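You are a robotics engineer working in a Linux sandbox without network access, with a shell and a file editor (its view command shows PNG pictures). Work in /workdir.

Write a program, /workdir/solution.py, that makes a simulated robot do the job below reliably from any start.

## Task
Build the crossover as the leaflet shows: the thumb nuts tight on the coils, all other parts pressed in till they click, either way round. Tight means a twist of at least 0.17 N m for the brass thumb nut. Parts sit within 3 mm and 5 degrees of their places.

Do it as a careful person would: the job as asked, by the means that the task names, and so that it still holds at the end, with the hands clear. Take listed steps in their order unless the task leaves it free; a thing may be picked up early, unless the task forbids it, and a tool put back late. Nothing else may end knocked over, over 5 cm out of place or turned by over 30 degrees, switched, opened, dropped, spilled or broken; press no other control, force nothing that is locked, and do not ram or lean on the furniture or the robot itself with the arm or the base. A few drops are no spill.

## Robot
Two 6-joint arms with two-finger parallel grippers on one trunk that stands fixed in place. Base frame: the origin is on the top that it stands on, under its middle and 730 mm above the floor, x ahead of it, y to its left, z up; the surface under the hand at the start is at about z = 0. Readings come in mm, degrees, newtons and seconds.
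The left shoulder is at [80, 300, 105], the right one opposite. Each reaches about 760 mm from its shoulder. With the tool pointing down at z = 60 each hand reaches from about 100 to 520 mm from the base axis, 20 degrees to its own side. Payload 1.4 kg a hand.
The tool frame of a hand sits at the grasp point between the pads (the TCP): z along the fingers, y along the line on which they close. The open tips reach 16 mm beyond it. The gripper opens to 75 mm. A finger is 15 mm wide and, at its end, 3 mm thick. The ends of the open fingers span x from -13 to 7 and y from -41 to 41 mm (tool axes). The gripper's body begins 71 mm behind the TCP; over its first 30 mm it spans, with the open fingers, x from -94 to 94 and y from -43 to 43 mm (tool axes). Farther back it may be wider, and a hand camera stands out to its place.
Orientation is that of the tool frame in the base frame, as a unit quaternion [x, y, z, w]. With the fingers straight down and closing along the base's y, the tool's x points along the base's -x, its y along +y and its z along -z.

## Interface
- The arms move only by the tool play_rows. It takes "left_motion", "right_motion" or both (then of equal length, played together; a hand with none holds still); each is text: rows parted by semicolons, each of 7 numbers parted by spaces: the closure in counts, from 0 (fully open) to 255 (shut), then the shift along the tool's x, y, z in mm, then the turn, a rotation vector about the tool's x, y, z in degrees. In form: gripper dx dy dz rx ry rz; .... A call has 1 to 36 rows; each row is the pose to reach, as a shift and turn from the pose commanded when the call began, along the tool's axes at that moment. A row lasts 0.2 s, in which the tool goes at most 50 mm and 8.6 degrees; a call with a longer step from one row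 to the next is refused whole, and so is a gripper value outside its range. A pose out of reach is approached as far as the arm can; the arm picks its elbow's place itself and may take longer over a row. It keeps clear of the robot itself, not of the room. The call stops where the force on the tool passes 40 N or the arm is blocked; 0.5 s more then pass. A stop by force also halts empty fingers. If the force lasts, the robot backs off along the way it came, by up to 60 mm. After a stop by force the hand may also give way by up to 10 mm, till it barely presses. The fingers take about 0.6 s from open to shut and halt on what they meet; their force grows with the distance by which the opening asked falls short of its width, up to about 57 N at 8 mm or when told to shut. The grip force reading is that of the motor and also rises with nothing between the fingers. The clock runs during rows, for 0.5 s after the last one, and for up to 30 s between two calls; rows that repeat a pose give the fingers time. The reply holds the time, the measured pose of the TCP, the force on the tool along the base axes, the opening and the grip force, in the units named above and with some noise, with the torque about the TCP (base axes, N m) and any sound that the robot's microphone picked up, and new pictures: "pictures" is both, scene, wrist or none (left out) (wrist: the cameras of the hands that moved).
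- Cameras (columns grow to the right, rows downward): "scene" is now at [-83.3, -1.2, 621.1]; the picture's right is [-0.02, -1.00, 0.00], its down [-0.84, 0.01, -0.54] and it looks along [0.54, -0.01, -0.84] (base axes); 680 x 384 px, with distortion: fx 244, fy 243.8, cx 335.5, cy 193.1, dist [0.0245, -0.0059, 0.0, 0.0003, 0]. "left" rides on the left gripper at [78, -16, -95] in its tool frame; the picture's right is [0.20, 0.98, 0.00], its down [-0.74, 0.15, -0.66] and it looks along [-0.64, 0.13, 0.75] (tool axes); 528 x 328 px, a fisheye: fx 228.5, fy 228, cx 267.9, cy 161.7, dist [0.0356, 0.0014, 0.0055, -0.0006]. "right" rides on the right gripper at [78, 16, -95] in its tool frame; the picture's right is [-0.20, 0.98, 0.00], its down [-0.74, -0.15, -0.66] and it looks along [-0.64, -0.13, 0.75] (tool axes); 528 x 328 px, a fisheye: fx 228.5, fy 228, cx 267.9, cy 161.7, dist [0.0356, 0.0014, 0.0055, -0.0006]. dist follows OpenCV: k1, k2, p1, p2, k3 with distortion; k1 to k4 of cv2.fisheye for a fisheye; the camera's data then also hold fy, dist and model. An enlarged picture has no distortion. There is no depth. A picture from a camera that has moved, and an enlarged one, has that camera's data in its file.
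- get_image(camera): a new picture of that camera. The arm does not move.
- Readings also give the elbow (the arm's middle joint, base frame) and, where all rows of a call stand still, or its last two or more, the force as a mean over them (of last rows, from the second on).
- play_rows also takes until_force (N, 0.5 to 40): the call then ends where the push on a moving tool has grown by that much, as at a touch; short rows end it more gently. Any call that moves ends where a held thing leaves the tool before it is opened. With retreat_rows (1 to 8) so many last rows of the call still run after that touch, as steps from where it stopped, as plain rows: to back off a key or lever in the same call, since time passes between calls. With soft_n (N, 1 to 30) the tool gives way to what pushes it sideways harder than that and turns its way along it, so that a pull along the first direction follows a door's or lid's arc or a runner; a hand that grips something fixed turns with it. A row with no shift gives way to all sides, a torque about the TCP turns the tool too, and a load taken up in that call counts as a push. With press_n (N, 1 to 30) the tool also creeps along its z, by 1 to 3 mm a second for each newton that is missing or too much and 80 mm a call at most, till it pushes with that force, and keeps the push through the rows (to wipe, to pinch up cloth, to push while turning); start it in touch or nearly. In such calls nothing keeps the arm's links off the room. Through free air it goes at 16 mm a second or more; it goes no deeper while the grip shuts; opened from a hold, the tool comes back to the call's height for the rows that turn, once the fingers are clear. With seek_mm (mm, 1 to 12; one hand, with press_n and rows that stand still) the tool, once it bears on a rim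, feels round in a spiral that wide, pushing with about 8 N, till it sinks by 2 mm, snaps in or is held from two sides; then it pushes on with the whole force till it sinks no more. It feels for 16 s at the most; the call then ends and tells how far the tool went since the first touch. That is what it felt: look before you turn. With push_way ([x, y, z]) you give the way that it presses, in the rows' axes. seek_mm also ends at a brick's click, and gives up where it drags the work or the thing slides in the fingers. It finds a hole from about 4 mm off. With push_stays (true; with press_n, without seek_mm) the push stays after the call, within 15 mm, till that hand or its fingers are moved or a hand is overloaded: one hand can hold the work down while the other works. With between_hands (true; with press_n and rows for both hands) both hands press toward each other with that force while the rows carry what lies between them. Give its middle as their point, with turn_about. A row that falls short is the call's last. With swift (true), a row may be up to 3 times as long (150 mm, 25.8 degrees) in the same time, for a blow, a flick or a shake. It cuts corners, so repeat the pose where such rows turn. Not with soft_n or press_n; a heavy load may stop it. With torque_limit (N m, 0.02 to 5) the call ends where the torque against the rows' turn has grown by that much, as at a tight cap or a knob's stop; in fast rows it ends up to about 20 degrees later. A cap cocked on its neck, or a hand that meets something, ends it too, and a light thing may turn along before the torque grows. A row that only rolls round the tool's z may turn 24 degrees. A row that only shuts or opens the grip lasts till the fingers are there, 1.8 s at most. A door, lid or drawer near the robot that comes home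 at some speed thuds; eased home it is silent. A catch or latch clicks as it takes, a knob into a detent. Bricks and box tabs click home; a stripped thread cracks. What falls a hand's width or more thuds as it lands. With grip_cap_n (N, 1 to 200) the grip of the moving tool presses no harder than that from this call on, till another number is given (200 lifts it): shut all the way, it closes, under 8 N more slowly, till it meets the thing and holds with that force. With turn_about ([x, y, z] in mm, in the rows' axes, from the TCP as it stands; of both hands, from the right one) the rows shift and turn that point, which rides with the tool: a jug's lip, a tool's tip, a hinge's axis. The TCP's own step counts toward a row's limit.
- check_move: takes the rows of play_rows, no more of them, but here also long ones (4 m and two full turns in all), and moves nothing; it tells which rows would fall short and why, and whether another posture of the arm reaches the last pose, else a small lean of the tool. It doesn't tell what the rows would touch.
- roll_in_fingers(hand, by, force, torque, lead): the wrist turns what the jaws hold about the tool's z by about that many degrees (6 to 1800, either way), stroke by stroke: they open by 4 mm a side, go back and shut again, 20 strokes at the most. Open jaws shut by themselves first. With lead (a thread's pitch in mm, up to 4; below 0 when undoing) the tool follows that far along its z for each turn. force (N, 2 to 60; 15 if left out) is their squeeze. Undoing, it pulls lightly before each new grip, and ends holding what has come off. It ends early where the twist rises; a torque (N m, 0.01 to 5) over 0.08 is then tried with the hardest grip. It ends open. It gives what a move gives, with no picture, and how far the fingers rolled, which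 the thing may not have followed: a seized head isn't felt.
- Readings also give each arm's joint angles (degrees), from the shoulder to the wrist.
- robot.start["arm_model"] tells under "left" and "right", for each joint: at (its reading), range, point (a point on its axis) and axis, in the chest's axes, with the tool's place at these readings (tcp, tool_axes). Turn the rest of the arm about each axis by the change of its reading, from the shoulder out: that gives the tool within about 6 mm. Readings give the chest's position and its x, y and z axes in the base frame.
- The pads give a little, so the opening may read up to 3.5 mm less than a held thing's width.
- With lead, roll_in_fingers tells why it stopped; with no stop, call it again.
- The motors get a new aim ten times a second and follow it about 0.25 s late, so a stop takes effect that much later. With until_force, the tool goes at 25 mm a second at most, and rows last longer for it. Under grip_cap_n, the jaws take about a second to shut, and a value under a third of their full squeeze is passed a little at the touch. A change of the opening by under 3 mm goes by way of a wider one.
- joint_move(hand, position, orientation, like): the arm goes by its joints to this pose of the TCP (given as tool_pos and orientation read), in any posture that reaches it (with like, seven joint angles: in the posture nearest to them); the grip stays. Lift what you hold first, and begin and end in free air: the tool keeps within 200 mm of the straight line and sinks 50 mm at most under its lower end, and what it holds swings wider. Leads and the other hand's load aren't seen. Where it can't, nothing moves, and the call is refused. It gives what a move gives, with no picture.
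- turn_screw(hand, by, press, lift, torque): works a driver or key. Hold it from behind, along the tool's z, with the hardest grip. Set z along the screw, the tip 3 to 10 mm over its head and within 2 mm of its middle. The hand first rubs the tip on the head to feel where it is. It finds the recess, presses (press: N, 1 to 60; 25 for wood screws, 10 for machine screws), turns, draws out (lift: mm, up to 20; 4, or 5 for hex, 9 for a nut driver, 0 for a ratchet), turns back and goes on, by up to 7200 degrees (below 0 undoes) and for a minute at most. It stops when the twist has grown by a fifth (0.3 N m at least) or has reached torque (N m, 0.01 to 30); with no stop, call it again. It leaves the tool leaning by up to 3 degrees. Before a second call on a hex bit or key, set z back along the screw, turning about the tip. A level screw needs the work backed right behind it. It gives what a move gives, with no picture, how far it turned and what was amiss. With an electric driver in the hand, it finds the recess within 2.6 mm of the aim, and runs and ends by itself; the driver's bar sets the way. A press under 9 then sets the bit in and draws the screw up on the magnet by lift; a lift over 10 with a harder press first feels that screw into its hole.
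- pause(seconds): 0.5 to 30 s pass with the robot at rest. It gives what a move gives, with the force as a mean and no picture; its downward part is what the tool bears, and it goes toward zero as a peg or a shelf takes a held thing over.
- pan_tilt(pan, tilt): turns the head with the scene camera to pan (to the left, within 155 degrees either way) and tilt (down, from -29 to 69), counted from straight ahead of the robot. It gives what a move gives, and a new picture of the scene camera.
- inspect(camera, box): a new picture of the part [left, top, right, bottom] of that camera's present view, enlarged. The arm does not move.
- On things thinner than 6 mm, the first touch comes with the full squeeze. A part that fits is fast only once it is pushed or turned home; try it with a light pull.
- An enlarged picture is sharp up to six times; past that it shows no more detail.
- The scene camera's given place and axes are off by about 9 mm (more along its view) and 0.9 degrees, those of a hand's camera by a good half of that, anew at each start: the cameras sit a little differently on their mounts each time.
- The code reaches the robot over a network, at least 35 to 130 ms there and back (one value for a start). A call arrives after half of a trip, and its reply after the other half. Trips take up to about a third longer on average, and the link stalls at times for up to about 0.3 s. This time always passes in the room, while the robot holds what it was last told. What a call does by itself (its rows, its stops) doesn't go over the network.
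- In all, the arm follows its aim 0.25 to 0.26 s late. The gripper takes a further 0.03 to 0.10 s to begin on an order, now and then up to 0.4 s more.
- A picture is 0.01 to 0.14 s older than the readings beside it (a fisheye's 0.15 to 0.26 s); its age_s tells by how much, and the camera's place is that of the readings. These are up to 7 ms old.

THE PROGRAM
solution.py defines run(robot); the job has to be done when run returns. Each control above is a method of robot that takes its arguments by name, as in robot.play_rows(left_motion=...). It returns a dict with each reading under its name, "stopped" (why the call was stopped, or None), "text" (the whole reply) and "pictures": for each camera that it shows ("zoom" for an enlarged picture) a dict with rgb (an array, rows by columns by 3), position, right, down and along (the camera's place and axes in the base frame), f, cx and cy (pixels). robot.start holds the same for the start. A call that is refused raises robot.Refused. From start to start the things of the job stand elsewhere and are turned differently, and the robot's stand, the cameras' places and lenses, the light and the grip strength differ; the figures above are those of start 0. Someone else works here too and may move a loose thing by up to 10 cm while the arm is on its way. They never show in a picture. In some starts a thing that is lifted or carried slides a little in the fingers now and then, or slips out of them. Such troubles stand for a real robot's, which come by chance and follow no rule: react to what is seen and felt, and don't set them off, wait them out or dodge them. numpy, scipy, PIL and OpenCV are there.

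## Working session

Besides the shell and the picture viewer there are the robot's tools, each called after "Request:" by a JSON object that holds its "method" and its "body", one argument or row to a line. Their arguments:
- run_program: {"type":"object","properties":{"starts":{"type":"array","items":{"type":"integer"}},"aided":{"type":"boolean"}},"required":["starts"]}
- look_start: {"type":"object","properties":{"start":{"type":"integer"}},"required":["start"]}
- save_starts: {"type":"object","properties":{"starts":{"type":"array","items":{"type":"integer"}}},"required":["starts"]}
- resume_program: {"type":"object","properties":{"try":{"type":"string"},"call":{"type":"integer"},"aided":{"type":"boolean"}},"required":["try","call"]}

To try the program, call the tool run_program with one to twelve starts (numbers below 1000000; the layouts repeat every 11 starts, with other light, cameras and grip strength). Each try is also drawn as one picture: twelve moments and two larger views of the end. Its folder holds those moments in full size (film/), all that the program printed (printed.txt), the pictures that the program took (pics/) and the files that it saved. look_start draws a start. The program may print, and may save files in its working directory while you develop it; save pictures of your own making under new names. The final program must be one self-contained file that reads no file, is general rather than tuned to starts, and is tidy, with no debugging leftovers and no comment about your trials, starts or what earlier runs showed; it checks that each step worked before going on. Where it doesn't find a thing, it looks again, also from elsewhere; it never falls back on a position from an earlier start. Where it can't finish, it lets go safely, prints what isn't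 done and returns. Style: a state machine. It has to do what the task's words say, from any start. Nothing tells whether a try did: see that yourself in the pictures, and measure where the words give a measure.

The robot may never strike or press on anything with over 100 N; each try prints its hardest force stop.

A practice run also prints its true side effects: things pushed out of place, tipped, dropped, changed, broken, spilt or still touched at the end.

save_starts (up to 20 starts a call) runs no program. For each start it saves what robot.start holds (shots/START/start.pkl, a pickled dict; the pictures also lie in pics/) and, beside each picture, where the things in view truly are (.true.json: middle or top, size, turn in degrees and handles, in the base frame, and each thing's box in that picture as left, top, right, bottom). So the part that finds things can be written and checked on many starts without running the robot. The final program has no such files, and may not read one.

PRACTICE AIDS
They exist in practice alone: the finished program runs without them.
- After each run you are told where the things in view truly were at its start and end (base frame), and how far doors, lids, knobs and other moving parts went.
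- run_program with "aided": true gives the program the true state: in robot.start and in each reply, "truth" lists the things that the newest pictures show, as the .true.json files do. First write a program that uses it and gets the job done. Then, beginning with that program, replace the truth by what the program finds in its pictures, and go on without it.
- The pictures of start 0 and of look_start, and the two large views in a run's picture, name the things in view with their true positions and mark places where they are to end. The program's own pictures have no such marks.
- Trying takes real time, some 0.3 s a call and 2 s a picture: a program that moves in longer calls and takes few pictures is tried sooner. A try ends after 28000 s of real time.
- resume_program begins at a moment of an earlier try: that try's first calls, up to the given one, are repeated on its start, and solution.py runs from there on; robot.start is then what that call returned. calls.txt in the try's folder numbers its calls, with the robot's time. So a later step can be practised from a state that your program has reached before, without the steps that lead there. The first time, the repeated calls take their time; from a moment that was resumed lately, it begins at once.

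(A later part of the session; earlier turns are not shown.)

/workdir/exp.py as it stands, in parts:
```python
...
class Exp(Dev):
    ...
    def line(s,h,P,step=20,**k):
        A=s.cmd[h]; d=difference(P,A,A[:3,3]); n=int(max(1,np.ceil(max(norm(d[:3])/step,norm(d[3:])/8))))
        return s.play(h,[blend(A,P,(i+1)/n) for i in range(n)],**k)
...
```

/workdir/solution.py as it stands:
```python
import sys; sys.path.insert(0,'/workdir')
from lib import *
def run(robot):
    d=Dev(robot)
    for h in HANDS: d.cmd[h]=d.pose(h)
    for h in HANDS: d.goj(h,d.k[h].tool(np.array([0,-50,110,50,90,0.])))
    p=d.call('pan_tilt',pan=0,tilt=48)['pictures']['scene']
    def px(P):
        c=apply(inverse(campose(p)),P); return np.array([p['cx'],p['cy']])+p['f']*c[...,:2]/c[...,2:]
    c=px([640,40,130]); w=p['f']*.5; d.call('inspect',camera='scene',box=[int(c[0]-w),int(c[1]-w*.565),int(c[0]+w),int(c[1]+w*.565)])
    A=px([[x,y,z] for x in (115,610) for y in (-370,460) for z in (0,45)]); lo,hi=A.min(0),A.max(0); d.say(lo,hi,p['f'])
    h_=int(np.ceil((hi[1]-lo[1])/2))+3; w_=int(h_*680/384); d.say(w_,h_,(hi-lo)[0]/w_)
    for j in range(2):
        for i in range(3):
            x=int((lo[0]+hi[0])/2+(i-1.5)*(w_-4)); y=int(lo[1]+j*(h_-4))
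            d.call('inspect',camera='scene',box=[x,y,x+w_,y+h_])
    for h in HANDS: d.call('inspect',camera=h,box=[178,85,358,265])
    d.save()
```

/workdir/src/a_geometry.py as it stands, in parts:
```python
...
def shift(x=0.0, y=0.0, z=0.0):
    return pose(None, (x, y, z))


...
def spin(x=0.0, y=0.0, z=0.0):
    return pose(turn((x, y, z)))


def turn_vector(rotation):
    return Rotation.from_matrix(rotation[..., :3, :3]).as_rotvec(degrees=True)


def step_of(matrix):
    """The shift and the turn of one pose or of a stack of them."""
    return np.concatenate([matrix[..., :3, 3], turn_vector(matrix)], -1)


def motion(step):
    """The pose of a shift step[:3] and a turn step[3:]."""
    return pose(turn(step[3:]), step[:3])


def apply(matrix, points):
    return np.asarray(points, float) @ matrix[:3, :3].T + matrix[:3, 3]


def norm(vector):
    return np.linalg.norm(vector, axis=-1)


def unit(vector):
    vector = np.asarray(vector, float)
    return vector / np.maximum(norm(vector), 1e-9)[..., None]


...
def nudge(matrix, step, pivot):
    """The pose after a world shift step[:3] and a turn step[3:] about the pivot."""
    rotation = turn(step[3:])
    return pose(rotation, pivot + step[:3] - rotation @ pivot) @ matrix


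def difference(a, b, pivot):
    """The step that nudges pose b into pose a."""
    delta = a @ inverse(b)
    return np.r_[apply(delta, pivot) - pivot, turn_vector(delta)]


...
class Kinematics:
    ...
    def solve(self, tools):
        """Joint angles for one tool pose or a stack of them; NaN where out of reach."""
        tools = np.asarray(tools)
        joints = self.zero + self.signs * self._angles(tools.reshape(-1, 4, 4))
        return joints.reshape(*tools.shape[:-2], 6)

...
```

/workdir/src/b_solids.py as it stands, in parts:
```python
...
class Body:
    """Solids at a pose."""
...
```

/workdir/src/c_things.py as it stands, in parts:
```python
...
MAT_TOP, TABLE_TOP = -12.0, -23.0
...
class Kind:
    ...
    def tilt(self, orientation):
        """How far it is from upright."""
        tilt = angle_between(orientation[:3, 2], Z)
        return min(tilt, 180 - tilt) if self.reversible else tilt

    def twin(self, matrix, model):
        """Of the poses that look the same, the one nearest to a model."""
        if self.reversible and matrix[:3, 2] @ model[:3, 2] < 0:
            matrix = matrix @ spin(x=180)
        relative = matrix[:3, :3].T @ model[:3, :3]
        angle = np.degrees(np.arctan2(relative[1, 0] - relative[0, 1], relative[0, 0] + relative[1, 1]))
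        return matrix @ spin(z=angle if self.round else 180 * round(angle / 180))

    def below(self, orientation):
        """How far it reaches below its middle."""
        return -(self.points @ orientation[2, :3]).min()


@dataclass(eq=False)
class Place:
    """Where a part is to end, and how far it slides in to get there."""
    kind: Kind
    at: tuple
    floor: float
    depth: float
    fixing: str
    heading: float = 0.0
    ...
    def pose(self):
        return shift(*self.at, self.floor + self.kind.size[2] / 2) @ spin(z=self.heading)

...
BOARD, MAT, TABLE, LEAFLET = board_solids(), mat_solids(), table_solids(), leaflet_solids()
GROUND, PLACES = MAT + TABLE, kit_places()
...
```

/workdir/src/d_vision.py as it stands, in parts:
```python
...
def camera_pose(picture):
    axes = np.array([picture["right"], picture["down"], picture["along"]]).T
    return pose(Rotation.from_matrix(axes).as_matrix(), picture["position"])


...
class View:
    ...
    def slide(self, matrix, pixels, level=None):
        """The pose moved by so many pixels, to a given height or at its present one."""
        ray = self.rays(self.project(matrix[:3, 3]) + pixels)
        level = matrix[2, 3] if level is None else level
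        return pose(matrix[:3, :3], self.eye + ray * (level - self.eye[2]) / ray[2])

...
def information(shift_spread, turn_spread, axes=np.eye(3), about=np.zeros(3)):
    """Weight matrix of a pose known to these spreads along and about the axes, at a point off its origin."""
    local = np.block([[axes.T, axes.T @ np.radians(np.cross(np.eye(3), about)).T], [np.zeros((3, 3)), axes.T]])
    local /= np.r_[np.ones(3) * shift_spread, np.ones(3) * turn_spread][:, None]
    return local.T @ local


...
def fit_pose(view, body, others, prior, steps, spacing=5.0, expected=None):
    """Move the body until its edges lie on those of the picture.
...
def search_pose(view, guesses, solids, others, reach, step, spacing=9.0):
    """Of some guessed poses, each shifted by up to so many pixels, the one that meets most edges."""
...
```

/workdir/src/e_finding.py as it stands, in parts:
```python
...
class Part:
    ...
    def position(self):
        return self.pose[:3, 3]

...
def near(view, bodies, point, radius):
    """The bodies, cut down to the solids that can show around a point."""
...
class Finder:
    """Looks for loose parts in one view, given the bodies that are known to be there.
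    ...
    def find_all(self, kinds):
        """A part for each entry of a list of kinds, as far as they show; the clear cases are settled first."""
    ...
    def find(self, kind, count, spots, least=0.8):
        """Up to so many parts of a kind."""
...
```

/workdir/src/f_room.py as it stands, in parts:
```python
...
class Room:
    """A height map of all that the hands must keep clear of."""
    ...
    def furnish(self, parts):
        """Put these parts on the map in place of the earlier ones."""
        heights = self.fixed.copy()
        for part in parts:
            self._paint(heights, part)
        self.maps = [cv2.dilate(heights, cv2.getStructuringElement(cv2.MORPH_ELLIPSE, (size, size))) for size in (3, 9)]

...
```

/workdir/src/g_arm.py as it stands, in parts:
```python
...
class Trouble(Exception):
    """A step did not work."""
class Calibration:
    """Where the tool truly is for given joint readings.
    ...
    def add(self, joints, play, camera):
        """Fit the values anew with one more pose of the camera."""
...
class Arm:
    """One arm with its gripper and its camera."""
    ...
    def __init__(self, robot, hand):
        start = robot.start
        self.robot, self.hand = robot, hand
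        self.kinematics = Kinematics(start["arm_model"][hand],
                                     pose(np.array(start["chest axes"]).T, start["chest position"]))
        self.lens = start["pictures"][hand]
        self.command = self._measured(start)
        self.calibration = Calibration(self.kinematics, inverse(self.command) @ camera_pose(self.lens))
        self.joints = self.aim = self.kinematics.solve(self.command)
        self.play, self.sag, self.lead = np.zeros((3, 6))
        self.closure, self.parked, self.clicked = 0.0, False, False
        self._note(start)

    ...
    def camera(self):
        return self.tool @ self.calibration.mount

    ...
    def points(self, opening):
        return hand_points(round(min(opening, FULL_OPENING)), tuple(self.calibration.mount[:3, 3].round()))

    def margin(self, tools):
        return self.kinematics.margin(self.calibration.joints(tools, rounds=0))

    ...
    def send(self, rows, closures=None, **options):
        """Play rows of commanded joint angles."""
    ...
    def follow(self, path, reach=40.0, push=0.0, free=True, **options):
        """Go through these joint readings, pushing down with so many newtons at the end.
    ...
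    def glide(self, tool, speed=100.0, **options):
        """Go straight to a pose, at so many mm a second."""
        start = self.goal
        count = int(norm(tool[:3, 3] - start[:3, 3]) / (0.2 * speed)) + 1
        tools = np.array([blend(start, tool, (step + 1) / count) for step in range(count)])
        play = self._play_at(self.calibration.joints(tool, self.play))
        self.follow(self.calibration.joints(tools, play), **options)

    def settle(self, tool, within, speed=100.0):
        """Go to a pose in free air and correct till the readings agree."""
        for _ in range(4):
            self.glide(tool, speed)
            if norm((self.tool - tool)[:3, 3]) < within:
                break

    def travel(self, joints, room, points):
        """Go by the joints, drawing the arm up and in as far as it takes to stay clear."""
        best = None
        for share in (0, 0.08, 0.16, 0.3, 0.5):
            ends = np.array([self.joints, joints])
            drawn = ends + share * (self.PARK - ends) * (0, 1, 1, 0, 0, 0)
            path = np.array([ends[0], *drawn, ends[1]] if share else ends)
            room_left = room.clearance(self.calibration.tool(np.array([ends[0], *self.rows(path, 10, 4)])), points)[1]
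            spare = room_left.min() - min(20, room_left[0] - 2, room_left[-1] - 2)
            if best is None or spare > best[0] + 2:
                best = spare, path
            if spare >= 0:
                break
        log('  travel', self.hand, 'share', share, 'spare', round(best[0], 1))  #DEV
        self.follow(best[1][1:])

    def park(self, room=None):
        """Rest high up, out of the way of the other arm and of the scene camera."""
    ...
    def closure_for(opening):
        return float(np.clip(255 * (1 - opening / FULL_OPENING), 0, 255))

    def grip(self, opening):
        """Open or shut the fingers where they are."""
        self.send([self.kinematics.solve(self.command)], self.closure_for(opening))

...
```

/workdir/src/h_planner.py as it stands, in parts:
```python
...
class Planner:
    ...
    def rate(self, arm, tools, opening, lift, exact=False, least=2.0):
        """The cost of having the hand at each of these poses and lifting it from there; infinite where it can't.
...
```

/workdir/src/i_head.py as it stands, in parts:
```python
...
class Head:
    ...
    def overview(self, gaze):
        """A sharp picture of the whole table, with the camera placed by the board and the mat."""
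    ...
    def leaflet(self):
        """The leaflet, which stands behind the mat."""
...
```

```bash
cd /workdir; cat > src/j_job.py <<'E'


# ----------------------------------------------------------------------------
# The job. Each state does one step, checks it and returns the next state.
# ----------------------------------------------------------------------------

def raised(tool, height):
    """The tool drawn back upwards within the plane of its fingers."""
    return shift(*(height * unit(Z - tool[2, 1] * tool[:3, 1]))) @ tool


class Job:
    MOST_FAILURES = 8
    NUT_PITCH, NUT_TURNS, NUT_TORQUE, NUT_OPENING = 1.0, 6.0, 0.33, 42.0

    def __init__(self, robot):
        self.robot = robot
        self.head = Head(robot)
        self.arms = [Arm(robot, hand) for hand in HANDS]
        self.fixed = [Body(BOARD, np.eye(4)), Body(GROUND, np.eye(4))]
        self.room = self.planner = None
        self.loose, self.fitted = [], {}
        self.part = self.place = self.move = self.held = None
        self.failures, self.failed_grasps, self.searches, self.looks, self.tries = 0, [], 0, 0, 0

    def run(self):
        state = self.survey
        while state:
            log(f'[{state.__name__}]', clock(self))  #DEV
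            try:
                state = state()
            except (Trouble, self.robot.Refused) as trouble:
                print(f"{state.__name__}: {trouble}")
                log('TROUBLE', trouble)  #DEV
                self.failures += 1
                state = self.recover if self.failures < self.MOST_FAILURES else self.stop

    @property
    def todo(self):
        return [place for place in PLACES if place not in self.fitted]

    @property
    def arm(self):
        return self.move.arm

    def others(self):
        """All parts but the one at hand."""
        return [part for part in (*self.loose, *self.fitted.values()) if part is not self.part]

    def give_way(self, arm):
        for other in self.arms:
            if other is not arm:
                other.park(self.room)

    def travel(self, arm, tool, opening, load=np.zeros((0, 3))):
        self.give_way(arm)
        arm.calibration.residual = np.eye(4)
        arm.travel(arm.calibration.joints(tool), self.room, np.vstack([arm.points(opening), load]))

    def surroundings(self, arm, view):
        """What a hand's camera may see besides the board: the ground, the parts and the fingers."""
        tool = view.pose @ inverse(arm.calibration.mount)
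        carried = [] if self.held is None else [Body(self.part.solids, tool @ self.held)]
        return [*self.fixed[1:], *self.others(), arm.fingers(tool), *carried]

    def register(self, arm, view, point, prior, stages):
        """Correct the pose of a hand's camera by the board's edges."""
        for steps in stages:
            fit = fit_pose(view, self.fixed[0], self.surroundings(arm, view), information(*prior, about=point), steps, 6)
            view.pose = inverse(fit.pose) @ view.pose
        log('  register', round(fit.support, 2), round(fit.evidence), difference(view.pose, arm.camera, point))  #DEV
        return fit.support > 0.55 and fit.evidence > 100

    def sight_board(self, arm, point, radius=62):
        """Take a picture of the board round a point and take out what is left of the arm's error there."""
        view = arm.look(point, radius)
        guess = search_pose(view, [np.eye(4)], BOARD, self.surroundings(arm, view), 4.5 * view.scale(point), 2.5)
        view.pose = inverse(guess) @ view.pose
        seen = self.register(arm, view, point, (2.5, 0.35), ((2.5, 1.5), (1.0,)))
        keep('board', view, self.fixed[0], self.surroundings(arm, view), seen)  #DEV
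        if not seen:
            raise Trouble("the board does not show in the hand's picture")
        arm.calibration.residual = view.pose @ inverse(arm.camera) @ arm.calibration.residual
        return view

    def sight_held(self, view, expected, prior):
        """Fit the held part in a hand's picture."""
        arm, kind = self.arm, self.part.kind
        tool = view.pose @ inverse(arm.calibration.mount)
        others = near(view, [*self.fixed, *self.others(), arm.fingers(tool)], expected[:3, 3], 2 * kind.bound)
        scale = view.scale(expected[:3, 3])
        steps = np.maximum(scale * np.array([0.7, 0.45, 0.25, 0.15]), 0.8)
        fit = fit_pose(view, Body(kind.solids, expected), others, prior, steps, 0.7 * scale)
        log('  held', round(fit.support, 2), step_of(inverse(tool @ self.held) @ fit.pose))  #DEV
        keep('held', view, Body(kind.solids, fit.pose), others, fit.support > 0.5)  #DEV
        if fit.support > 0.4:
            self.held = inverse(tool) @ fit.pose
        return fit.support > 0.4

    def check_grip(self, arm, width):
        if not -4 < arm.opening - width < 2:
            raise Trouble(f"the fingers are {arm.opening:.0f} mm apart on a part {width:.0f} mm wide")

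    # -- Finding things ------------------------------------------------------

    def survey(self):
        """Find the loose parts with the scene camera."""
        self.part = None
        self.give_way(None)
        view = self.head.overview(self.searches + self.failures * (self.room is None))
        if self.room is None:
            self.fixed.append(self.head.leaflet())
            self.room = Room(self.fixed)
            self.planner = Planner(self.arms, self.room)
        finder = Finder(view, [*self.fixed, *self.fitted.values()], np.zeros(3), 0.1)
        self.loose = finder.find_all([place.kind for place in self.todo])
        log('  found', len(self.loose), 'of', len(self.todo), [(p.kind.name, p.position.round().tolist()) for p in self.loose])  #DEV
        self.room.furnish(self.others())
        return self.calibrate

    def viewpoints(self, arm, targets, distance):
        """Poses in free air from which a hand's camera is aimed at one of these points."""
        aim = inverse(shift(z=distance)) @ inverse(arm.calibration.mount)
        tools = np.array([shift(*target) @ spin(z=heading) @ spin(y=180 + pitch) @ spin(x=lean)
                          @ pose(arm.calibration.mount[:3, :3]) @ aim
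                          for target in targets for heading in range(0, 360, 20)
                          for pitch in (-10, 12, 34) for lean in (-20, 0, 20)])
        costs = self.planner.rate(arm, tools, FULL_OPENING, 10, least=36)
        return tools[np.isfinite(costs) & (arm.margin(tools) > 12)]

    def calibrate(self):
        """Calibrate each arm from a few widely different views of the board."""
        for arm in self.arms:
            calibration = arm.calibration
            if len(calibration.samples) >= 7:
                continue
            calibration.base = self.head.base
            side = np.sign((calibration.base @ np.r_[arm.kinematics.base, 1])[1])
            tools = self.viewpoints(arm, [(x, side * y, 0) for x in (-30, 20) for y in (-40, 30, 95)], 235)
            joints = calibration.joints(tools) * (2.5, 1.5, 1.5, 1.5, 1.5, 0.7)
            chosen = [norm(joints - joints.mean(0)).argmin()]
            for _ in range(10):
                chosen.append(norm(joints[:, None] - joints[chosen]).min(1).argmax())
            chosen[1:7] = sorted(chosen[1:7], key=lambda index: joints[index, 5])
            mounts = []
            for tool in tools[chosen]:
                if len(calibration.samples) < 7:
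                    self.travel(arm, tool, FULL_OPENING)
                    self.calibration_view(arm, mounts)
            log('  values', arm.hand, step_of(calibration.mount), '\n', calibration.values)  #DEV
            if len(calibration.samples) < 6 or len(mounts) < 3:
                raise Trouble(f"the {arm.hand} hand's camera does not show the board")
        return self.choose

    def calibration_view(self, arm, mounts):
        calibration = arm.calibration
        view = arm.look(apply(arm.camera, (0, -12, 235)), 160)
        reach = 45 if calibration.samples else 84
        guesses = [nudge(np.eye(4), np.r_[0, 0, 0, angle * view.pose[:3, 2]], view.eye) for angle in (-4, 0, 4)]
        view.pose = inverse(search_pose(view, guesses, BOARD, self.surroundings(arm, view), reach, 3)) @ view.pose
        seen = self.register(arm, view, np.zeros(3), (20, 3), ((3, 3, 2), (1.3, 0.8)))
        keep('calib', view, self.fixed[0], self.surroundings(arm, view), seen)  #DEV
        if not seen:
            return
        fingers, scenery = arm.fingers(view.pose @ inverse(calibration.mount)), [*self.fixed, *self.others()]
        guess = search_pose(view, [fingers.pose], fingers.solids, scenery, 36, 2, 5)
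        fit = fit_pose(view, Body(fingers.solids, guess), scenery, information(6, 0.3), (2, 1.3, 0.8), 4,
                       view.pose @ inverse(arm.drawn_mount))
        log('  fingers', round(fit.support, 2), step_of(inverse(view.pose) @ fit.pose))  #DEV
        if fit.support > 0.5:
            mounts.append(step_of(inverse(view.pose) @ fit.pose))
            calibration.mount = inverse(motion(np.median(mounts, axis=0)))
        calibration.add(arm.joints, arm.play, view.pose)

    def search(self):
        """Look for a missing part from elsewhere: with the head turned, then with the hands' cameras."""
        self.searches += 1
        kind = self.todo[0].kind
        if self.searches > 4:
            print(f"The {kind.name} is nowhere in reach.")
            return self.stop
        if self.searches != 3:
            return self.survey
        self.part = None
        for arm, side in zip(self.arms, (1, -1)):
            for x, y in ((-160, 60), (-130, 300), (20, 320), (170, 280), (140, 80), (0, 60)):
                target = np.array([x, side * y, MAT_TOP])
                tools = self.viewpoints(arm, [target], 270)
                if len(tools):
                    self.travel(arm, tools[self.planner.rate(arm, tools, FULL_OPENING, 10).argmin()], FULL_OPENING)
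                    part = self.sight_part(arm, kind, target, 170)
                    if part:
                        self.loose.append(part)
                        return self.choose
        return self.survey

    def sight_part(self, arm, kind, point, radius):
        """The part of this kind that a hand's camera shows near a point, if any."""
        view = arm.look(point, radius)
        finder = Finder(view, [self.fixed[0], *self.surroundings(arm, view)], point, 1.5)
        spots = finder.spots(kind)
        spots = spots[norm((spots - point)[:, :2]) < radius]
        found = finder.find(kind, 1, spots[:3])
        keep('look', view, found[0] if found else None, finder.known[:-1], bool(found))  #DEV
        return found[0] if found else None

    # -- Picking up ----------------------------------------------------------

    def plan(self, part, stay):
        self.part = part
        self.room.furnish(self.others())
        places = [place for place in self.todo if place.kind is part.kind]
        move, place = self.planner.plan(part, places, self.others(), stay, self.failed_grasps)
        log('  plan', part.kind.name, step_of(part.pose), move and (move.arm.hand, move.width, move.opening, step_of(move.tool @ spin(y=180)), 'cost', round(move.cost, 1), move.final, step_of(move.target)))  #DEV
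        return move, place

    def choose(self):
        """Of the parts that come next in the leaflet, take the one that is easiest."""
        if not self.todo:
            return self.verify
        plans = [(*self.plan(part, 0.4), part) for part in self.loose if part.kind is self.todo[0].kind]
        plans = [plan for plan in plans if plan[0]]
        if not plans:
            return self.search
        self.move, self.place, self.part = min(plans, key=lambda plan: plan[0].cost)
        self.looks = 0
        return self.look

    def look(self):
        """Go above the part, find it from close by and plan again."""
        arm, part = self.arm, self.part
        self.room.furnish([part, *self.others()])
        arm.closure = arm.closure_for(self.move.opening)
        above = raised(self.move.tool, Planner.LIFT)
        self.travel(arm, above, self.move.opening)
        seen = (self.sight_part(arm, part.kind, part.position, part.kind.bound + 26)
                or self.sight_part(arm, part.kind, part.position, 130))
        if not seen:
            raise Trouble(f"the {part.kind.name} is not where it was")
        log('  seen', round(seen.support, 2), round(seen.colour, 2), seen.position - part.position, 'tilt', round(part.kind.tilt(seen.pose), 1))  #DEV
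        moved = norm(seen.position - part.position)
        part.pose = part.kind.twin(seen.pose, part.pose)
        self.looks += 1
        move, place = self.plan(part, 1.5 * self.looks)
        if move is None or self.looks > 5:
            raise Trouble(f"there is no grasp for the {part.kind.name}")
        self.move, self.place = move, place
        change = difference(raised(move.tool, Planner.LIFT), above, above[:3, 3])
        return self.grasp if move.arm is arm and moved < 15 and norm(change[3:]) < 32 else self.look

    def grasp(self):
        """Take the part, and see how it lies in the fingers before it leaves the ground."""
        arm, move, part = self.arm, self.move, self.part
        self.failed_grasps.append(move.tool)
        arm.closure = arm.closure_for(move.opening)
        if norm(turn_vector(inverse(arm.goal) @ move.tool)) > 6:
            arm.glide(raised(move.tool, Planner.LIFT))
        arm.settle(raised(move.tool, part.kind.bound + 4), 1.5)
        arm.settle(move.tool, 0.8, 60)
        planned, before = inverse(move.tool) @ part.pose, part.position
        arm.grip(0)
        self.check_grip(arm, move.width)
        self.held = planned.copy()
        self.held[[0, 2], 3] = apply(inverse(arm.tool), before)[[0, 2]]
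        view = arm.look(before, part.kind.bound + 9)
        if not self.sight_held(view, arm.tool @ self.held, information((1.5, 0.7, 1.0), (0.7, 2.5, 0.7), arm.tool[:3, :3])):
            raise Trouble(f"the {part.kind.name} does not lie in the fingers as it should")
        self.loose.remove(part)
        arm.glide(raised(arm.goal, Planner.LIFT))
        self.check_grip(arm, move.width)
        return self.carry if move.final else self.set_down

    def load(self):
        """Points on the held part in the tool's frame."""
        return apply(self.held, self.part.kind.points)

    def set_down(self):
        """Leave the part on the mat for a new grasp."""
        arm, move, part = self.arm, self.move, self.part
        tool = move.target @ inverse(self.held)
        self.travel(arm, shift(z=Planner.LIFT - 10) @ tool, move.width, self.load())
        self.check_grip(arm, move.width)
        arm.settle(shift(z=5) @ tool, 1.5)
        arm.glide(shift(z=-0.5) @ tool, 25, free=False)
        arm.grip(move.width + Planner.WIDE)
        self.held = None
        part.pose = part.kind.levelled(move.target, MAT_TOP)
        self.loose.append(part)
        arm.glide(raised(tool, Planner.LIFT))
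        self.failed_grasps.pop()
        self.regrasps += 1
        if self.regrasps > 5:
            raise Trouble(f"the {part.kind.name} does not come to lie as it should")
        return self.choose

    # -- Fitting -------------------------------------------------------------

    def height(self):
        """How far the held part is above its place."""
        return (self.arm.tool @ self.held)[2, 3] - self.place.pose[2, 3]

    def seat(self, height=0.0):
        """The tool's pose that has the held part so far above its place."""
        return shift(z=height) @ self.move.target @ inverse(self.held)

    def carry(self):
        """Bring the part above its place, turned the way that leaves the hand most room."""
        arm, move, place = self.arm, self.move, self.place
        targets = place.pose @ place.kind.symmetries
        tools = targets @ inverse(self.held)
        costs = self.planner.rate(arm, tools, move.width + Planner.NARROW, place.hover, True, least=-1.0)
        log('  carry', costs.min())  #DEV
        if not np.isfinite(costs.min()):
            raise Trouble(f"the {place.kind.name} can't be fitted the way it lies in the fingers")
        costs += np.nan_to_num(np.abs(arm.calibration.joints(tools) - arm.joints).max(-1)) / 150
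        move.target = targets[costs.argmin()]
        self.travel(arm, self.seat(place.hover), move.width, self.load())
        self.check_grip(arm, move.width)
        self.tries = 0
        return self.align

    def sight_place(self, height=None):
        """See the board and the held part in one picture; the part's height may be known from a touch."""
        arm = self.arm
        view = self.sight_board(arm, (arm.tool @ self.held)[:3, 3] - 6 * Z)
        expected = arm.tool @ self.held
        prior = information((0.6, 0.6, 1.2), 2.0) + information((1e3, 0.3, 1e3), (0.4, 1e3, 0.4), arm.tool[:3, :3])
        if height is not None:
            expected = view.slide(expected, 0, self.place.pose[2, 3] + height)
            prior = information((1.5, 1.5, 0.3), 2.0)
        if not self.sight_held(view, expected, prior):
            raise Trouble(f"the {self.part.kind.name} has slipped in the fingers")
        self.move.target = self.part.kind.twin(self.place.pose, self.move.target)

    def offset(self):
        """How far the held part's foot is off its place sideways."""
        foot = (0, 0, -np.sign(self.move.target[2, 2]) * self.part.kind.size[2] / 2)
        return norm((apply(self.arm.tool @ self.held, foot) - apply(self.move.target, foot))[:2])

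    def align(self):
        """Hold the part just above its stud or socket and correct till a picture shows it in line."""
        gap = self.place.depth + 3
        for _ in range(6):
            self.sight_place()
            log('  offset', round(self.offset(), 2), 'height', round(self.height(), 1))  #DEV
            if self.offset() < 0.5 and abs(self.height() - gap) < 2:
                break
            self.arm.settle(self.seat(gap), 0.4, 40)
        return self.insert

    def insert(self):
        """Lower the part; if it stays on the rim, see where it is and try again."""
        arm, place = self.arm, self.place
        arm.clicked = False
        arm.glide(self.seat(place.depth - 5), 15, push=1.0)
        log('  entered', round(self.height() - place.depth, 1), 'offset', round(self.offset(), 2), arm.clicked)  #DEV
        if self.height() < place.depth - 2.2:
            return self.press if place.fixing == "click" else self.lower
        self.tries += 1
        if self.tries > 5:
            raise Trouble(f"the {place.kind.name} does not go in")
        self.sight_place(place.depth)
        log('  blocked, offset', round(self.offset(), 2))  #DEV
        arm.glide(shift(z=self.height() + 3) @ shift(z=-self.height()) @ arm.tool, 25, free=False)
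        arm.settle(self.seat(place.depth + 3), 0.4, 40)
        return self.align

    def lower(self):
        """Slide a coil down its stud, or a nut down to the start of its thread."""
        rest = self.NUT_TURNS * self.NUT_PITCH * (self.place.fixing == "thread")
        self.arm.glide(self.seat(rest), 40, push=1.5)
        log('  lowered', round(self.height() - rest, 1), 'offset', round(self.offset(), 2))  #DEV
        if self.height() > rest + 2.5:
            raise Trouble(f"the {self.part.kind.name} sticks on its stud")
        return self.release

    def press(self):
        """Press the part home till it clicks."""
        arm = self.arm
        for force in (14, 20, 26, 31):
            if not arm.clicked:
                arm.glide(self.seat(), 25, push=force)
                log('  pressed', force, round(self.height(), 1), 'offset', round(self.offset(), 2), arm.clicked)  #DEV
        arm.glide(self.seat(), 25, push=1.0)
        log('  eased', round(self.height(), 1), 'offset', round(self.offset(), 2))  #DEV
        if not arm.clicked:
            raise Trouble(f"the {self.part.kind.name} does not click")
        return self.release

    def release(self):
        arm, place = self.arm, self.place
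        seated(self)  #DEV
        arm.grip(self.move.width + Planner.NARROW)
        self.held = None
        arm.glide(shift(z=place.kind.size[2] / 2 + 14) @ arm.tool, 80)
        self.fitted[place] = Part(place.kind, place.pose)
        self.part = None
        self.room.furnish(self.others())
        return self.tighten if place.fixing == "thread" else self.done

    def tighten(self):
        """Run the nut down stroke by stroke, the last turns slowly, till the twist shows it tight."""
        place = self.place
        self.part = self.fitted[place]
        self.room.furnish(self.others())
        arm, tools = self.planner.stroke(place, self.NUT_OPENING)
        if arm is None:
            raise Trouble("no hand can turn the thumb nut")
        sweep, turns = (len(tools) - 1) * Planner.PITCH_STEP / 360, 0.0

        def stroke(turned):
            return arm.calibration.joints(shift(z=self.NUT_PITCH * max(self.NUT_TURNS - turned, 0)) @ tools)

        arm.closure = arm.closure_for(self.NUT_OPENING)
        self.travel(arm, shift(z=place.hover) @ tools[0], self.NUT_OPENING)
        self.sight_board(arm, place.pose[:3, 3])
        arm.settle(shift(z=self.NUT_TURNS * self.NUT_PITCH) @ tools[0], 0.8, 60)
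        while turns < self.NUT_TURNS + 4:
            arm.grip(0)
            self.check_grip(arm, place.kind.size[0])
            free = turns + sweep < self.NUT_TURNS - 0.6
            start = arm.tool
            twist = arm.twist(stroke(turns + 1.5), None if free else self.NUT_TORQUE)
            turns += -turn_vector(arm.tool @ inverse(start))[2] % 360 / 360
            log('  stroke', free, round(turns, 2), 'twist', round(twist, 2), arm.stopped, 'at', (arm.tool @ inverse(tools[0]) @ place.pose)[:3, 3] - place.pose[:3, 3], arm.opening)  #DEV
            if twist > self.NUT_TORQUE - 0.05:
                break
            arm.grip(self.NUT_OPENING)
            arm.twist(stroke(turns)[::-1], None)
        else:
            raise Trouble("the thumb nut does not get tight")
        arm.unwind()
        arm.grip(self.NUT_OPENING)
        arm.glide(shift(z=place.hover) @ arm.tool, 80)
        return self.done

    def done(self):
        print(f"Fitted: {self.place.kind.name}")
        self.failures = self.searches = self.regrasps = 0
        self.failed_grasps = []
        return self.choose

    # -- Ending --------------------------------------------------------------

    def recover(self):
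        return self.stop

    def verify(self):
        return self.stop

    def stop(self):
        for arm in self.arms:
            if not arm.parked:
                arm.grip(FULL_OPENING if arm.opening > 60 else arm.opening + 8)
                arm.glide(shift(z=40) @ arm.tool)
                arm.park(self.room)
        for place in self.todo:
            print(f"Not done: {place.kind.name}")


def run(robot):
    Job(robot).run()
E
python - <<'E'
s=open('/workdir/src/j_job.py').read()
s=s.replace("self.searches, self.looks, self.tries = 0, [], 0, 0, 0","self.searches, self.looks, self.tries = 0, [], 0, 0, 0\n        self.regrasps = 0")
s=s.replace("shift(z=self.height() + 3) @ shift(z=-self.height()) @ arm.tool","shift(z=3) @ arm.tool")
open('/workdir/src/j_job.py','w').write(s)
s=open('/workdir/src/g_arm.py').read()
s=s.replace('''        self.calibration = Calibration(self.kinematics, inverse(self.command) @ camera_pose(self.lens))
''','''        self.drawn_mount = inverse(self.command) @ camera_pose(self.lens)
        self.calibration = Calibration(self.kinematics, self.drawn_mount)
''')
s=s.replace('''    def travel(self''','''    def twist(self, path, limit):
        """Turn along a path of joint readings: swiftly, or slowly till the twist reaches a limit. Gives the twist."""
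        rows = path + self.sag
        if limit:
            self.send([*rows, rows[-1]], torque_limit=limit)
        else:
            self.send([*rows[2:-1:2], rows[-1], rows[-1]], swift=True)
        if not self.stopped:
            self.aim, self.lead = path[-1], np.zeros(6)
        return self.moment[2]

    def unwind(self):
        """Take the command back to where the hand is, so that it does not spring when it lets go."""
        self.follow([self.joints], free=False)

    def travel(self''')
open('/workdir/src/g_arm.py','w').write(s)
s=open('/workdir/src/c_things.py').read()
s=s.replace('''        return -(self.points @ orientation[2, :3]).min()
''','''        return -(self.points @ orientation[2, :3]).min()

    def levelled(self, matrix, ground):
        """The pose that it falls into on level ground."""
        axes = np.vstack([matrix[:3, :3].T, -matrix[:3, :3].T])
        up = axes[axes[:, 2].argmax()]
        if self.round and abs(matrix[2, 2]) < 0.7:
            up = unit(Z - matrix[2, 2] * matrix[:3, 2])
        rotation = align(up, Z) @ matrix[:3, :3]
        return pose(rotation, (*matrix[:2, 3], ground + self.below(rotation)))
''')
open('/workdir/src/c_things.py','w').write(s)
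E
cat > devtail.py <<'E'


# ---- development only ----
import os, pickle, time, traceback
np.set_printoptions(precision=2, suppress=True, linewidth=220)
_f=open('log.txt','w'); _T=[]; _S=dict(n=0,t=0.0,t0=time.time(),calls=0,truth={})
START=int(os.getcwd().split('start')[-1]) if 'start' in os.getcwd() else -1
def log(*a): print(*a,file=_f,flush=True)
def clock(job): return f"t={_S['t']:.0f} real={time.time()-_S['t0']:.0f} call={_S['calls']}"
def track(arm,reply):
    _T.append(dict(hand=arm.hand,t=reply['time_s'],cmd=arm.kinematics.solve(arm.command),q=arm.joints,aim=arm.aim,sag=arm.sag,lead=arm.lead,force=reply[arm.hand+'_ft_force'],moment=arm.moment,w=arm.opening,state=_S.get('state'),call=_S['calls'],tool=arm.tool,goal=arm.goal))
    odd={k:v for k,v in reply.items() if (k in('stopped','heard') and v) or 'reach' in k or 'short' in k}
    if odd: log('    !',odd)
    if VERBOSE: log('     mv',arm.hand,'err',(arm.tool-arm.goal)[:3,3],'dq',arm.joints-arm.aim,'F',reply[arm.hand+'_ft_force'],'w',arm.opening)
def keep(tag,view,body,others,ok):
    _S['n']+=1; im=np.ascontiguousarray(view.rgb[:,:,::-1]).copy()
    pickle.dump(dict(tag=tag,call=_S['calls'],f=view.f,middle=view.middle,pose=view.pose,body=body and body.pose,ok=ok,others=[(getattr(getattr(o,'kind',None),'name',len(o.solids)),o.pose) for o in others],**_S['info']()),open(f"k{_S['n']:03d}.pkl",'wb'))
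    cv2.imwrite(f"k{_S['n']:03d}_raw.png",im)
    log('     pic',_S['n'],tag)
def seated(job):
    if SEATED:
        _S['seated']=True; h=job.held; r=job.arm.calibration.residual
        try: job.sight_place()
        except Trouble as e: log(e)
        log('  SEATED',job.part.kind.name,step_of(inverse(job.move.target)@job.arm.tool@job.held),'world',(job.arm.tool@job.held-job.move.target)[:3,3]); job.held=h; job.arm.calibration.residual=r; _S['seated']=False
class Spy:
    def __init__(s,robot): s._r=robot; s.start=robot.start; s.Refused=robot.Refused
    def __getattr__(s,name):
        def call(**k):
            r=getattr(s._r,name)(**k); _S['calls']+=1; _S['t']=r.get('time_s',_S['t'])
            if r.get('truth'): _S['truth']=r['truth']
            return r
        return call
def run(robot):
    job=Job(Spy(robot))
    _S['info']=lambda: dict(kind=job.part and job.part.kind.name,held=job.held,arms=[(a.hand,a.calibration.mount,a.opening,a.parked) for a in job.arms],target=job.move and job.move.target,seated=_S.get('seated'),truth=_S['truth'],parts=[(p.kind.name,p.pose) for p in job.others()])
    try:
        setup(job); job.run()
    except Exception:
        log(traceback.format_exc()); raise
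    finally:
        log('END',clock(job)); pickle.dump(_T,open('track.pkl','wb')); pickle.dump([(a.hand,a.calibration.samples,a.calibration.values,a.calibration.base,a.calibration.mount) for a in job.arms],open('calib.pkl','wb'))
VERBOSE=False; SEATED=False
def setup(job): pass
def only(job,names):
    """work on these places alone, but know all parts"""
    keepers=[p for i,p in enumerate(PLACES) if i in names]; fa=Finder.find_all
    Job.todo=property(lambda s:[p for p in keepers if p not in s.fitted])
    Finder.find_all=lambda s,kinds: fa(s,[p.kind for p in PLACES if p not in job.fitted])
E
cat > build.py <<'E'
import glob, sys, re
s=''.join(open(f).read() for f in sorted(glob.glob('/workdir/src/*.py')))
if len(sys.argv)>1 and sys.argv[1]=='final':
    s=''.join(l for l in s.splitlines(True) if not l.rstrip().endswith('#DEV'))
else:
    s+=open('/workdir/devtail.py').read()+(open(sys.argv[1]).read() if len(sys.argv)>1 else '')
compile(s,'solution.py','exec'); open('/workdir/solution.py','w').write(s); print(len(s.splitlines()),'lines')
E
cat > cfg.py <<'E'
VERBOSE=True; SEATED=True
def setup(job): only(job,{0:[2,5],3:[6,8],5:[10,11],9:[0,14]}[START%11])
E
python build.py cfg.py; python -m pyflakes solution.py 2>&1 | head
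```

```text
2023 lines
python3.13: No module named pyflakes
```

Request:
{"method": "run_program", "body": {
  "starts": [0,3,5,9]
}}

```text
start 0: the program ran to its end; ended at 116 s after 50 calls; force stops 0; side effects: none; picture: runs/021_start0/film.png
truly, at the start (base frame, mm): large copper coil middle [439.0, 339.0, 26.0], turned 177.0 degrees; medium copper coil middle [209.0, 220.0, 24.0], turned -47.0 degrees; small copper coil middle [195.0, 306.0, 22.0], turned -26.0 degrees; brass thumb nut middle [339.0, 392.0, 21.0], turned -101.0 degrees; brass thumb nut middle [177.0, 25.0, 10.0], turned -119.0 degrees; brass thumb nut middle [484.0, 120.0, 21.0], turned -150.0 degrees; ceramic resistor middle [330.0, -224.0, 20.0], turned -116.0 degrees; ceramic resistor middle [256.0, -291.0, 20.0], turned -137.0 degrees; green terminal block middle [227.0, 68.0, 21.0], turned -5.0 degrees; green terminal block middle [396.0, -250.0, 21.0], turned 93.0 degrees; orange blade fuse middle [195.0, -229.0, 22.0], turned -110.0 degrees; yellow can capacitor middle [478.0, -97.0, 34.0], turned 41.0 degrees; blue can capacitor middle [558.0, -261.0, 20.0], turned 65.0 degrees; red can capacitor middle [493.0, -226.0, 29.0], turned 13.0 degrees; black can capacitor middle [323.0, -125.0, 26.0], turned 7.0 degrees; circuit board middle [357.0, 65.0, 38.0], turned -90.0 degrees
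truly, at the end (base frame, mm): large copper coil middle [439.0, 339.0, 26.0], turned 177.0 degrees; medium copper coil middle [209.0, 220.0, 24.0], turned -47.0 degrees; small copper coil middle [195.0, 306.0, 22.0], turned -26.0 degrees; brass thumb nut middle [339.0, 392.0, 21.0], turned -101.0 degrees; brass thumb nut middle [177.0, 25.0, 10.0], turned -119.0 degrees; brass thumb nut middle [484.0, 120.0, 21.0], turned -150.0 degrees; ceramic resistor middle [330.0, -224.0, 20.0], turned -116.0 degrees; ceramic resistor middle [256.0, -291.0, 20.0], turned -137.0 degrees; green terminal block middle [227.0, 68.0, 21.0], turned -5.0 degrees; green terminal block middle [396.0, -250.0, 21.0], turned 93.0 degrees; orange blade fuse middle [195.0, -229.0, 22.0], turned -110.0 degrees; yellow can capacitor middle [478.0, -97.0, 34.0], turned 41.0 degrees; blue can capacitor middle [558.0, -261.0, 20.0], turned 65.0 degrees; red can capacitor middle [493.0, -226.0, 29.0], turned 13.0 degrees; black can capacitor middle [323.0, -125.0, 26.0], turned 7.0 degrees; cable reeler crank middle [306.0, 680.0, 312.0], turned to 0.0 degrees (shut 0.0, open 360.0)
truly, parts that move: flight case left latch turns from 0 (shut) to 70 (open) degrees: 0 at the start, 0 to 0 on the way, 0 at the end; cable reeler crank turns from 0 (shut) to 360 (open) degrees: 0 at the start, 0 to 0 on the way, 0 at the end
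calibrate: the right hand's camera does not show the board
Not done: small coil
Not done: thumb nut

start 3: the program ran to its end; ended at 176 s after 108 calls; force stops 0; side effects: none; picture: runs/021_start3/film.png
truly, at the start (base frame, mm): large copper coil middle [503.0, 400.0, 26.0], turned 0.0 degrees; medium copper coil middle [208.0, 365.0, 24.0], turned -57.0 degrees; small copper coil middle [454.0, 326.0, 22.0], turned -177.0 degrees; brass thumb nut middle [472.0, 41.0, 21.0], turned -143.0 degrees; brass thumb nut middle [503.0, 270.0, 21.0], turned 113.0 degrees; brass thumb nut middle [471.0, 163.0, 21.0], turned -111.0 degrees; ceramic resistor middle [373.0, -201.0, 20.0], turned -118.0 degrees; ceramic resistor middle [254.0, -299.0, 20.0], turned 12.0 degrees; green terminal block middle [208.0, -11.0, 21.0], turned -85.0 degrees; green terminal block middle [220.0, -128.0, 21.0], turned -171.0 degrees; orange blade fuse middle [406.0, -151.0, 22.0], turned -3.0 degrees; yellow can capacitor middle [234.0, 51.0, 34.0], turned 1.0 degrees; blue can capacitor middle [501.0, -108.0, 31.0], turned -15.0 degrees; red can capacitor middle [553.0, -221.0, 18.0], turned 149.0 degrees; black can capacitor middle [510.0, -235.0, 26.0], turned 86.0 degrees; circuit board middle [357.0, 65.0, 38.0], turned -90.0 degrees
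truly, at the end (base frame, mm): large copper coil middle [503.0, 400.0, 26.0], turned 0.0 degrees; medium copper coil middle [208.0, 365.0, 24.0], turned -57.0 degrees; small copper coil middle [454.0, 326.0, 22.0], turned -177.0 degrees; brass thumb nut middle [472.0, 41.0, 21.0], turned -143.0 degrees; brass thumb nut middle [503.0, 270.0, 21.0], turned 113.0 degrees; brass thumb nut middle [471.0, 163.0, 21.0], turned -111.0 degrees; ceramic resistor middle [317.0, -7.0, 31.0], turned -90.0 degrees; ceramic resistor middle [254.0, -299.0, 20.0], turned 12.0 degrees; green terminal block middle [357.0, 204.0, 32.0], turned 90.0 degrees; green terminal block middle [220.0, -128.0, 21.0], turned -171.0 degrees; orange blade fuse middle [406.0, -151.0, 22.0], turned -3.0 degrees; yellow can capacitor middle [234.0, 51.0, 34.0], turned 1.0 degrees; blue can capacitor middle [501.0, -108.0, 31.0], turned -15.0 degrees; red can capacitor middle [553.0, -221.0, 18.0], turned 149.0 degrees; black can capacitor middle [510.0, -235.0, 26.0], turned 86.0 degrees; circuit board middle [357.0, 65.0, 38.0], turned -90.0 degrees
truly, parts that move: flight case left latch turns from 0 (shut) to 70 (open) degrees: 0 at the start, 0 to 0 on the way, 0 at the end; cable reeler crank turns from 0 (shut) to 360 (open) degrees: 0 at the start, 0 to 0 on the way, 0 at the end
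Fitted: resistor
Fitted: terminal block

start 5: the program ran to its end; ended at 228 s after 171 calls; force stops 0; side effects: none; picture: runs/021_start5/film.png
truly, at the start (base frame, mm): large copper coil middle [330.0, 287.0, 26.0], turned 97.0 degrees; medium copper coil middle [210.0, 68.0, 24.0], turned -145.0 degrees; small copper coil middle [460.0, 372.0, 22.0], turned 145.0 degrees; brass thumb nut middle [167.0, 218.0, 10.0], turned 86.0 degrees; brass thumb nut middle [233.0, 169.0, 21.0], turned -144.0 degrees; brass thumb nut middle [198.0, 347.0, 21.0], turned 29.0 degrees; ceramic resistor middle [509.0, -81.0, 20.0], turned -179.0 degrees; ceramic resistor middle [393.0, -151.0, 20.0], turned 14.0 degrees; green terminal block middle [174.0, 139.0, 16.0], turned -71.0 degrees; green terminal block middle [260.0, -297.0, 21.0], turned 36.0 degrees; orange blade fuse middle [447.0, -233.0, 22.0], turned 162.0 degrees; yellow can capacitor middle [327.0, -193.0, 34.0], turned -134.0 degrees; blue can capacitor middle [490.0, -226.0, 31.0], turned -95.0 degrees; red can capacitor middle [465.0, 23.0, 29.0], turned 110.0 degrees; black can capacitor middle [178.0, -119.0, 15.0], turned -108.0 degrees; circuit board middle [357.0, 65.0, 38.0], turned -90.0 degrees
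truly, at the end (base frame, mm): large copper coil middle [421.0, 274.0, 26.0], turned 102.0 degrees; medium copper coil middle [210.0, 69.0, 24.0], turned -145.0 degrees; small copper coil middle [460.0, 373.0, 22.0], turned 145.0 degrees; brass thumb nut middle [167.0, 218.0, 10.0], turned 86.0 degrees; brass thumb nut middle [233.0, 170.0, 21.0], turned -144.0 degrees; brass thumb nut middle [198.0, 348.0, 21.0], turned 29.0 degrees; ceramic resistor middle [509.0, -80.0, 20.0], turned -179.0 degrees; ceramic resistor middle [393.0, -150.0, 20.0], turned 14.0 degrees; green terminal block middle [174.0, 139.0, 16.0], turned -70.0 degrees; green terminal block middle [260.0, -296.0, 21.0], turned 36.0 degrees; orange blade fuse middle [418.0, -14.0, 27.0], turned -110.0 degrees; yellow can capacitor middle [327.0, -192.0, 34.0], turned -134.0 degrees; blue can capacitor middle [490.0, -225.0, 31.0], turned -95.0 degrees; red can capacitor middle [465.0, 24.0, 29.0], turned 110.0 degrees; black can capacitor middle [178.0, -119.0, 15.0], turned -108.0 degrees; cable reeler crank middle [306.0, 680.0, 312.0], turned to 0.0 degrees (shut 0.0, open 360.0)
truly, parts that move: flight case left latch turns from 0 (shut) to 70 (open) degrees: 0 at the start, 0 to 0 on the way, 0 at the end; cable reeler crank turns from 0 (shut) to 360 (open) degrees: 0 at the start, 0 to 0 on the way, 0 at the end
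align: the board does not show in the hand's picture
Not done: fuse
Not done: black capacitor

start 9: the program ran to its end; ended at 170 s after 107 calls; force stops 0; side effects: none; picture: runs/021_start9/film.png
truly, at the start (base frame, mm): large copper coil middle [234.0, 324.0, 26.0], turned 175.0 degrees; medium copper coil middle [492.0, 287.0, 24.0], turned -170.0 degrees; small copper coil middle [218.0, 253.0, 22.0], turned -27.0 degrees; brass thumb nut middle [153.0, 148.0, 10.0], turned 145.0 degrees; brass thumb nut middle [389.0, 342.0, 21.0], turned -8.0 degrees; brass thumb nut middle [333.0, 368.0, 21.0], turned -116.0 degrees; ceramic resistor middle [491.0, 97.0, 20.0], turned -10.0 degrees; ceramic resistor middle [235.0, -26.0, 20.0], turned -164.0 degrees; green terminal block middle [518.0, -257.0, 21.0], turned 98.0 degrees; green terminal block middle [246.0, -260.0, 21.0], turned -15.0 degrees; orange blade fuse middle [481.0, -86.0, 22.0], turned -92.0 degrees; yellow can capacitor middle [480.0, -325.0, 23.0], turned 159.0 degrees; blue can capacitor middle [423.0, -177.0, 31.0], turned 40.0 degrees; red can capacitor middle [164.0, 25.0, 12.0], turned 1.0 degrees; black can capacitor middle [153.0, -260.0, 15.0], turned -137.0 degrees; circuit board middle [357.0, 65.0, 38.0], turned -90.0 degrees
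truly, at the end (base frame, mm): large copper coil middle [397.0, 151.0, 37.0], turned 175.0 degrees; medium copper coil middle [492.0, 287.0, 24.0], turned -170.0 degrees; small copper coil middle [218.0, 253.0, 22.0], turned -27.0 degrees; brass thumb nut middle [153.0, 148.0, 10.0], turned 145.0 degrees; brass thumb nut middle [389.0, 342.0, 21.0], turned -8.0 degrees; brass thumb nut middle [333.0, 368.0, 21.0], turned -116.0 degrees; ceramic resistor middle [491.0, 97.0, 20.0], turned -10.0 degrees; ceramic resistor middle [235.0, -26.0, 20.0], turned -164.0 degrees; green terminal block middle [518.0, -257.0, 21.0], turned 98.0 degrees; green terminal block middle [246.0, -260.0, 21.0], turned -16.0 degrees; orange blade fuse middle [481.0, -86.0, 22.0], turned -92.0 degrees; yellow can capacitor middle [480.0, -325.0, 23.0], turned 159.0 degrees; blue can capacitor middle [423.0, -177.0, 31.0], turned 40.0 degrees; red can capacitor middle [164.0, 25.0, 12.0], turned 1.0 degrees; black can capacitor middle [153.0, -260.0, 15.0], turned -137.0 degrees; cable reeler crank middle [306.0, 680.0, 312.0], turned to 0.0 degrees (shut 0.0, open 360.0)
truly, parts that move: flight case left latch turns from 0 (shut) to 70 (open) degrees: 0 at the start, 0 to 0 on the way, 0 at the end; cable reeler crank turns from 0 (shut) to 360 (open) degrees: 0 at the start, 0 to 0 on the way, 0 at the end
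lower: the large coil sticks on its stud
Not done: large coil
Not done: yellow capacitor
```

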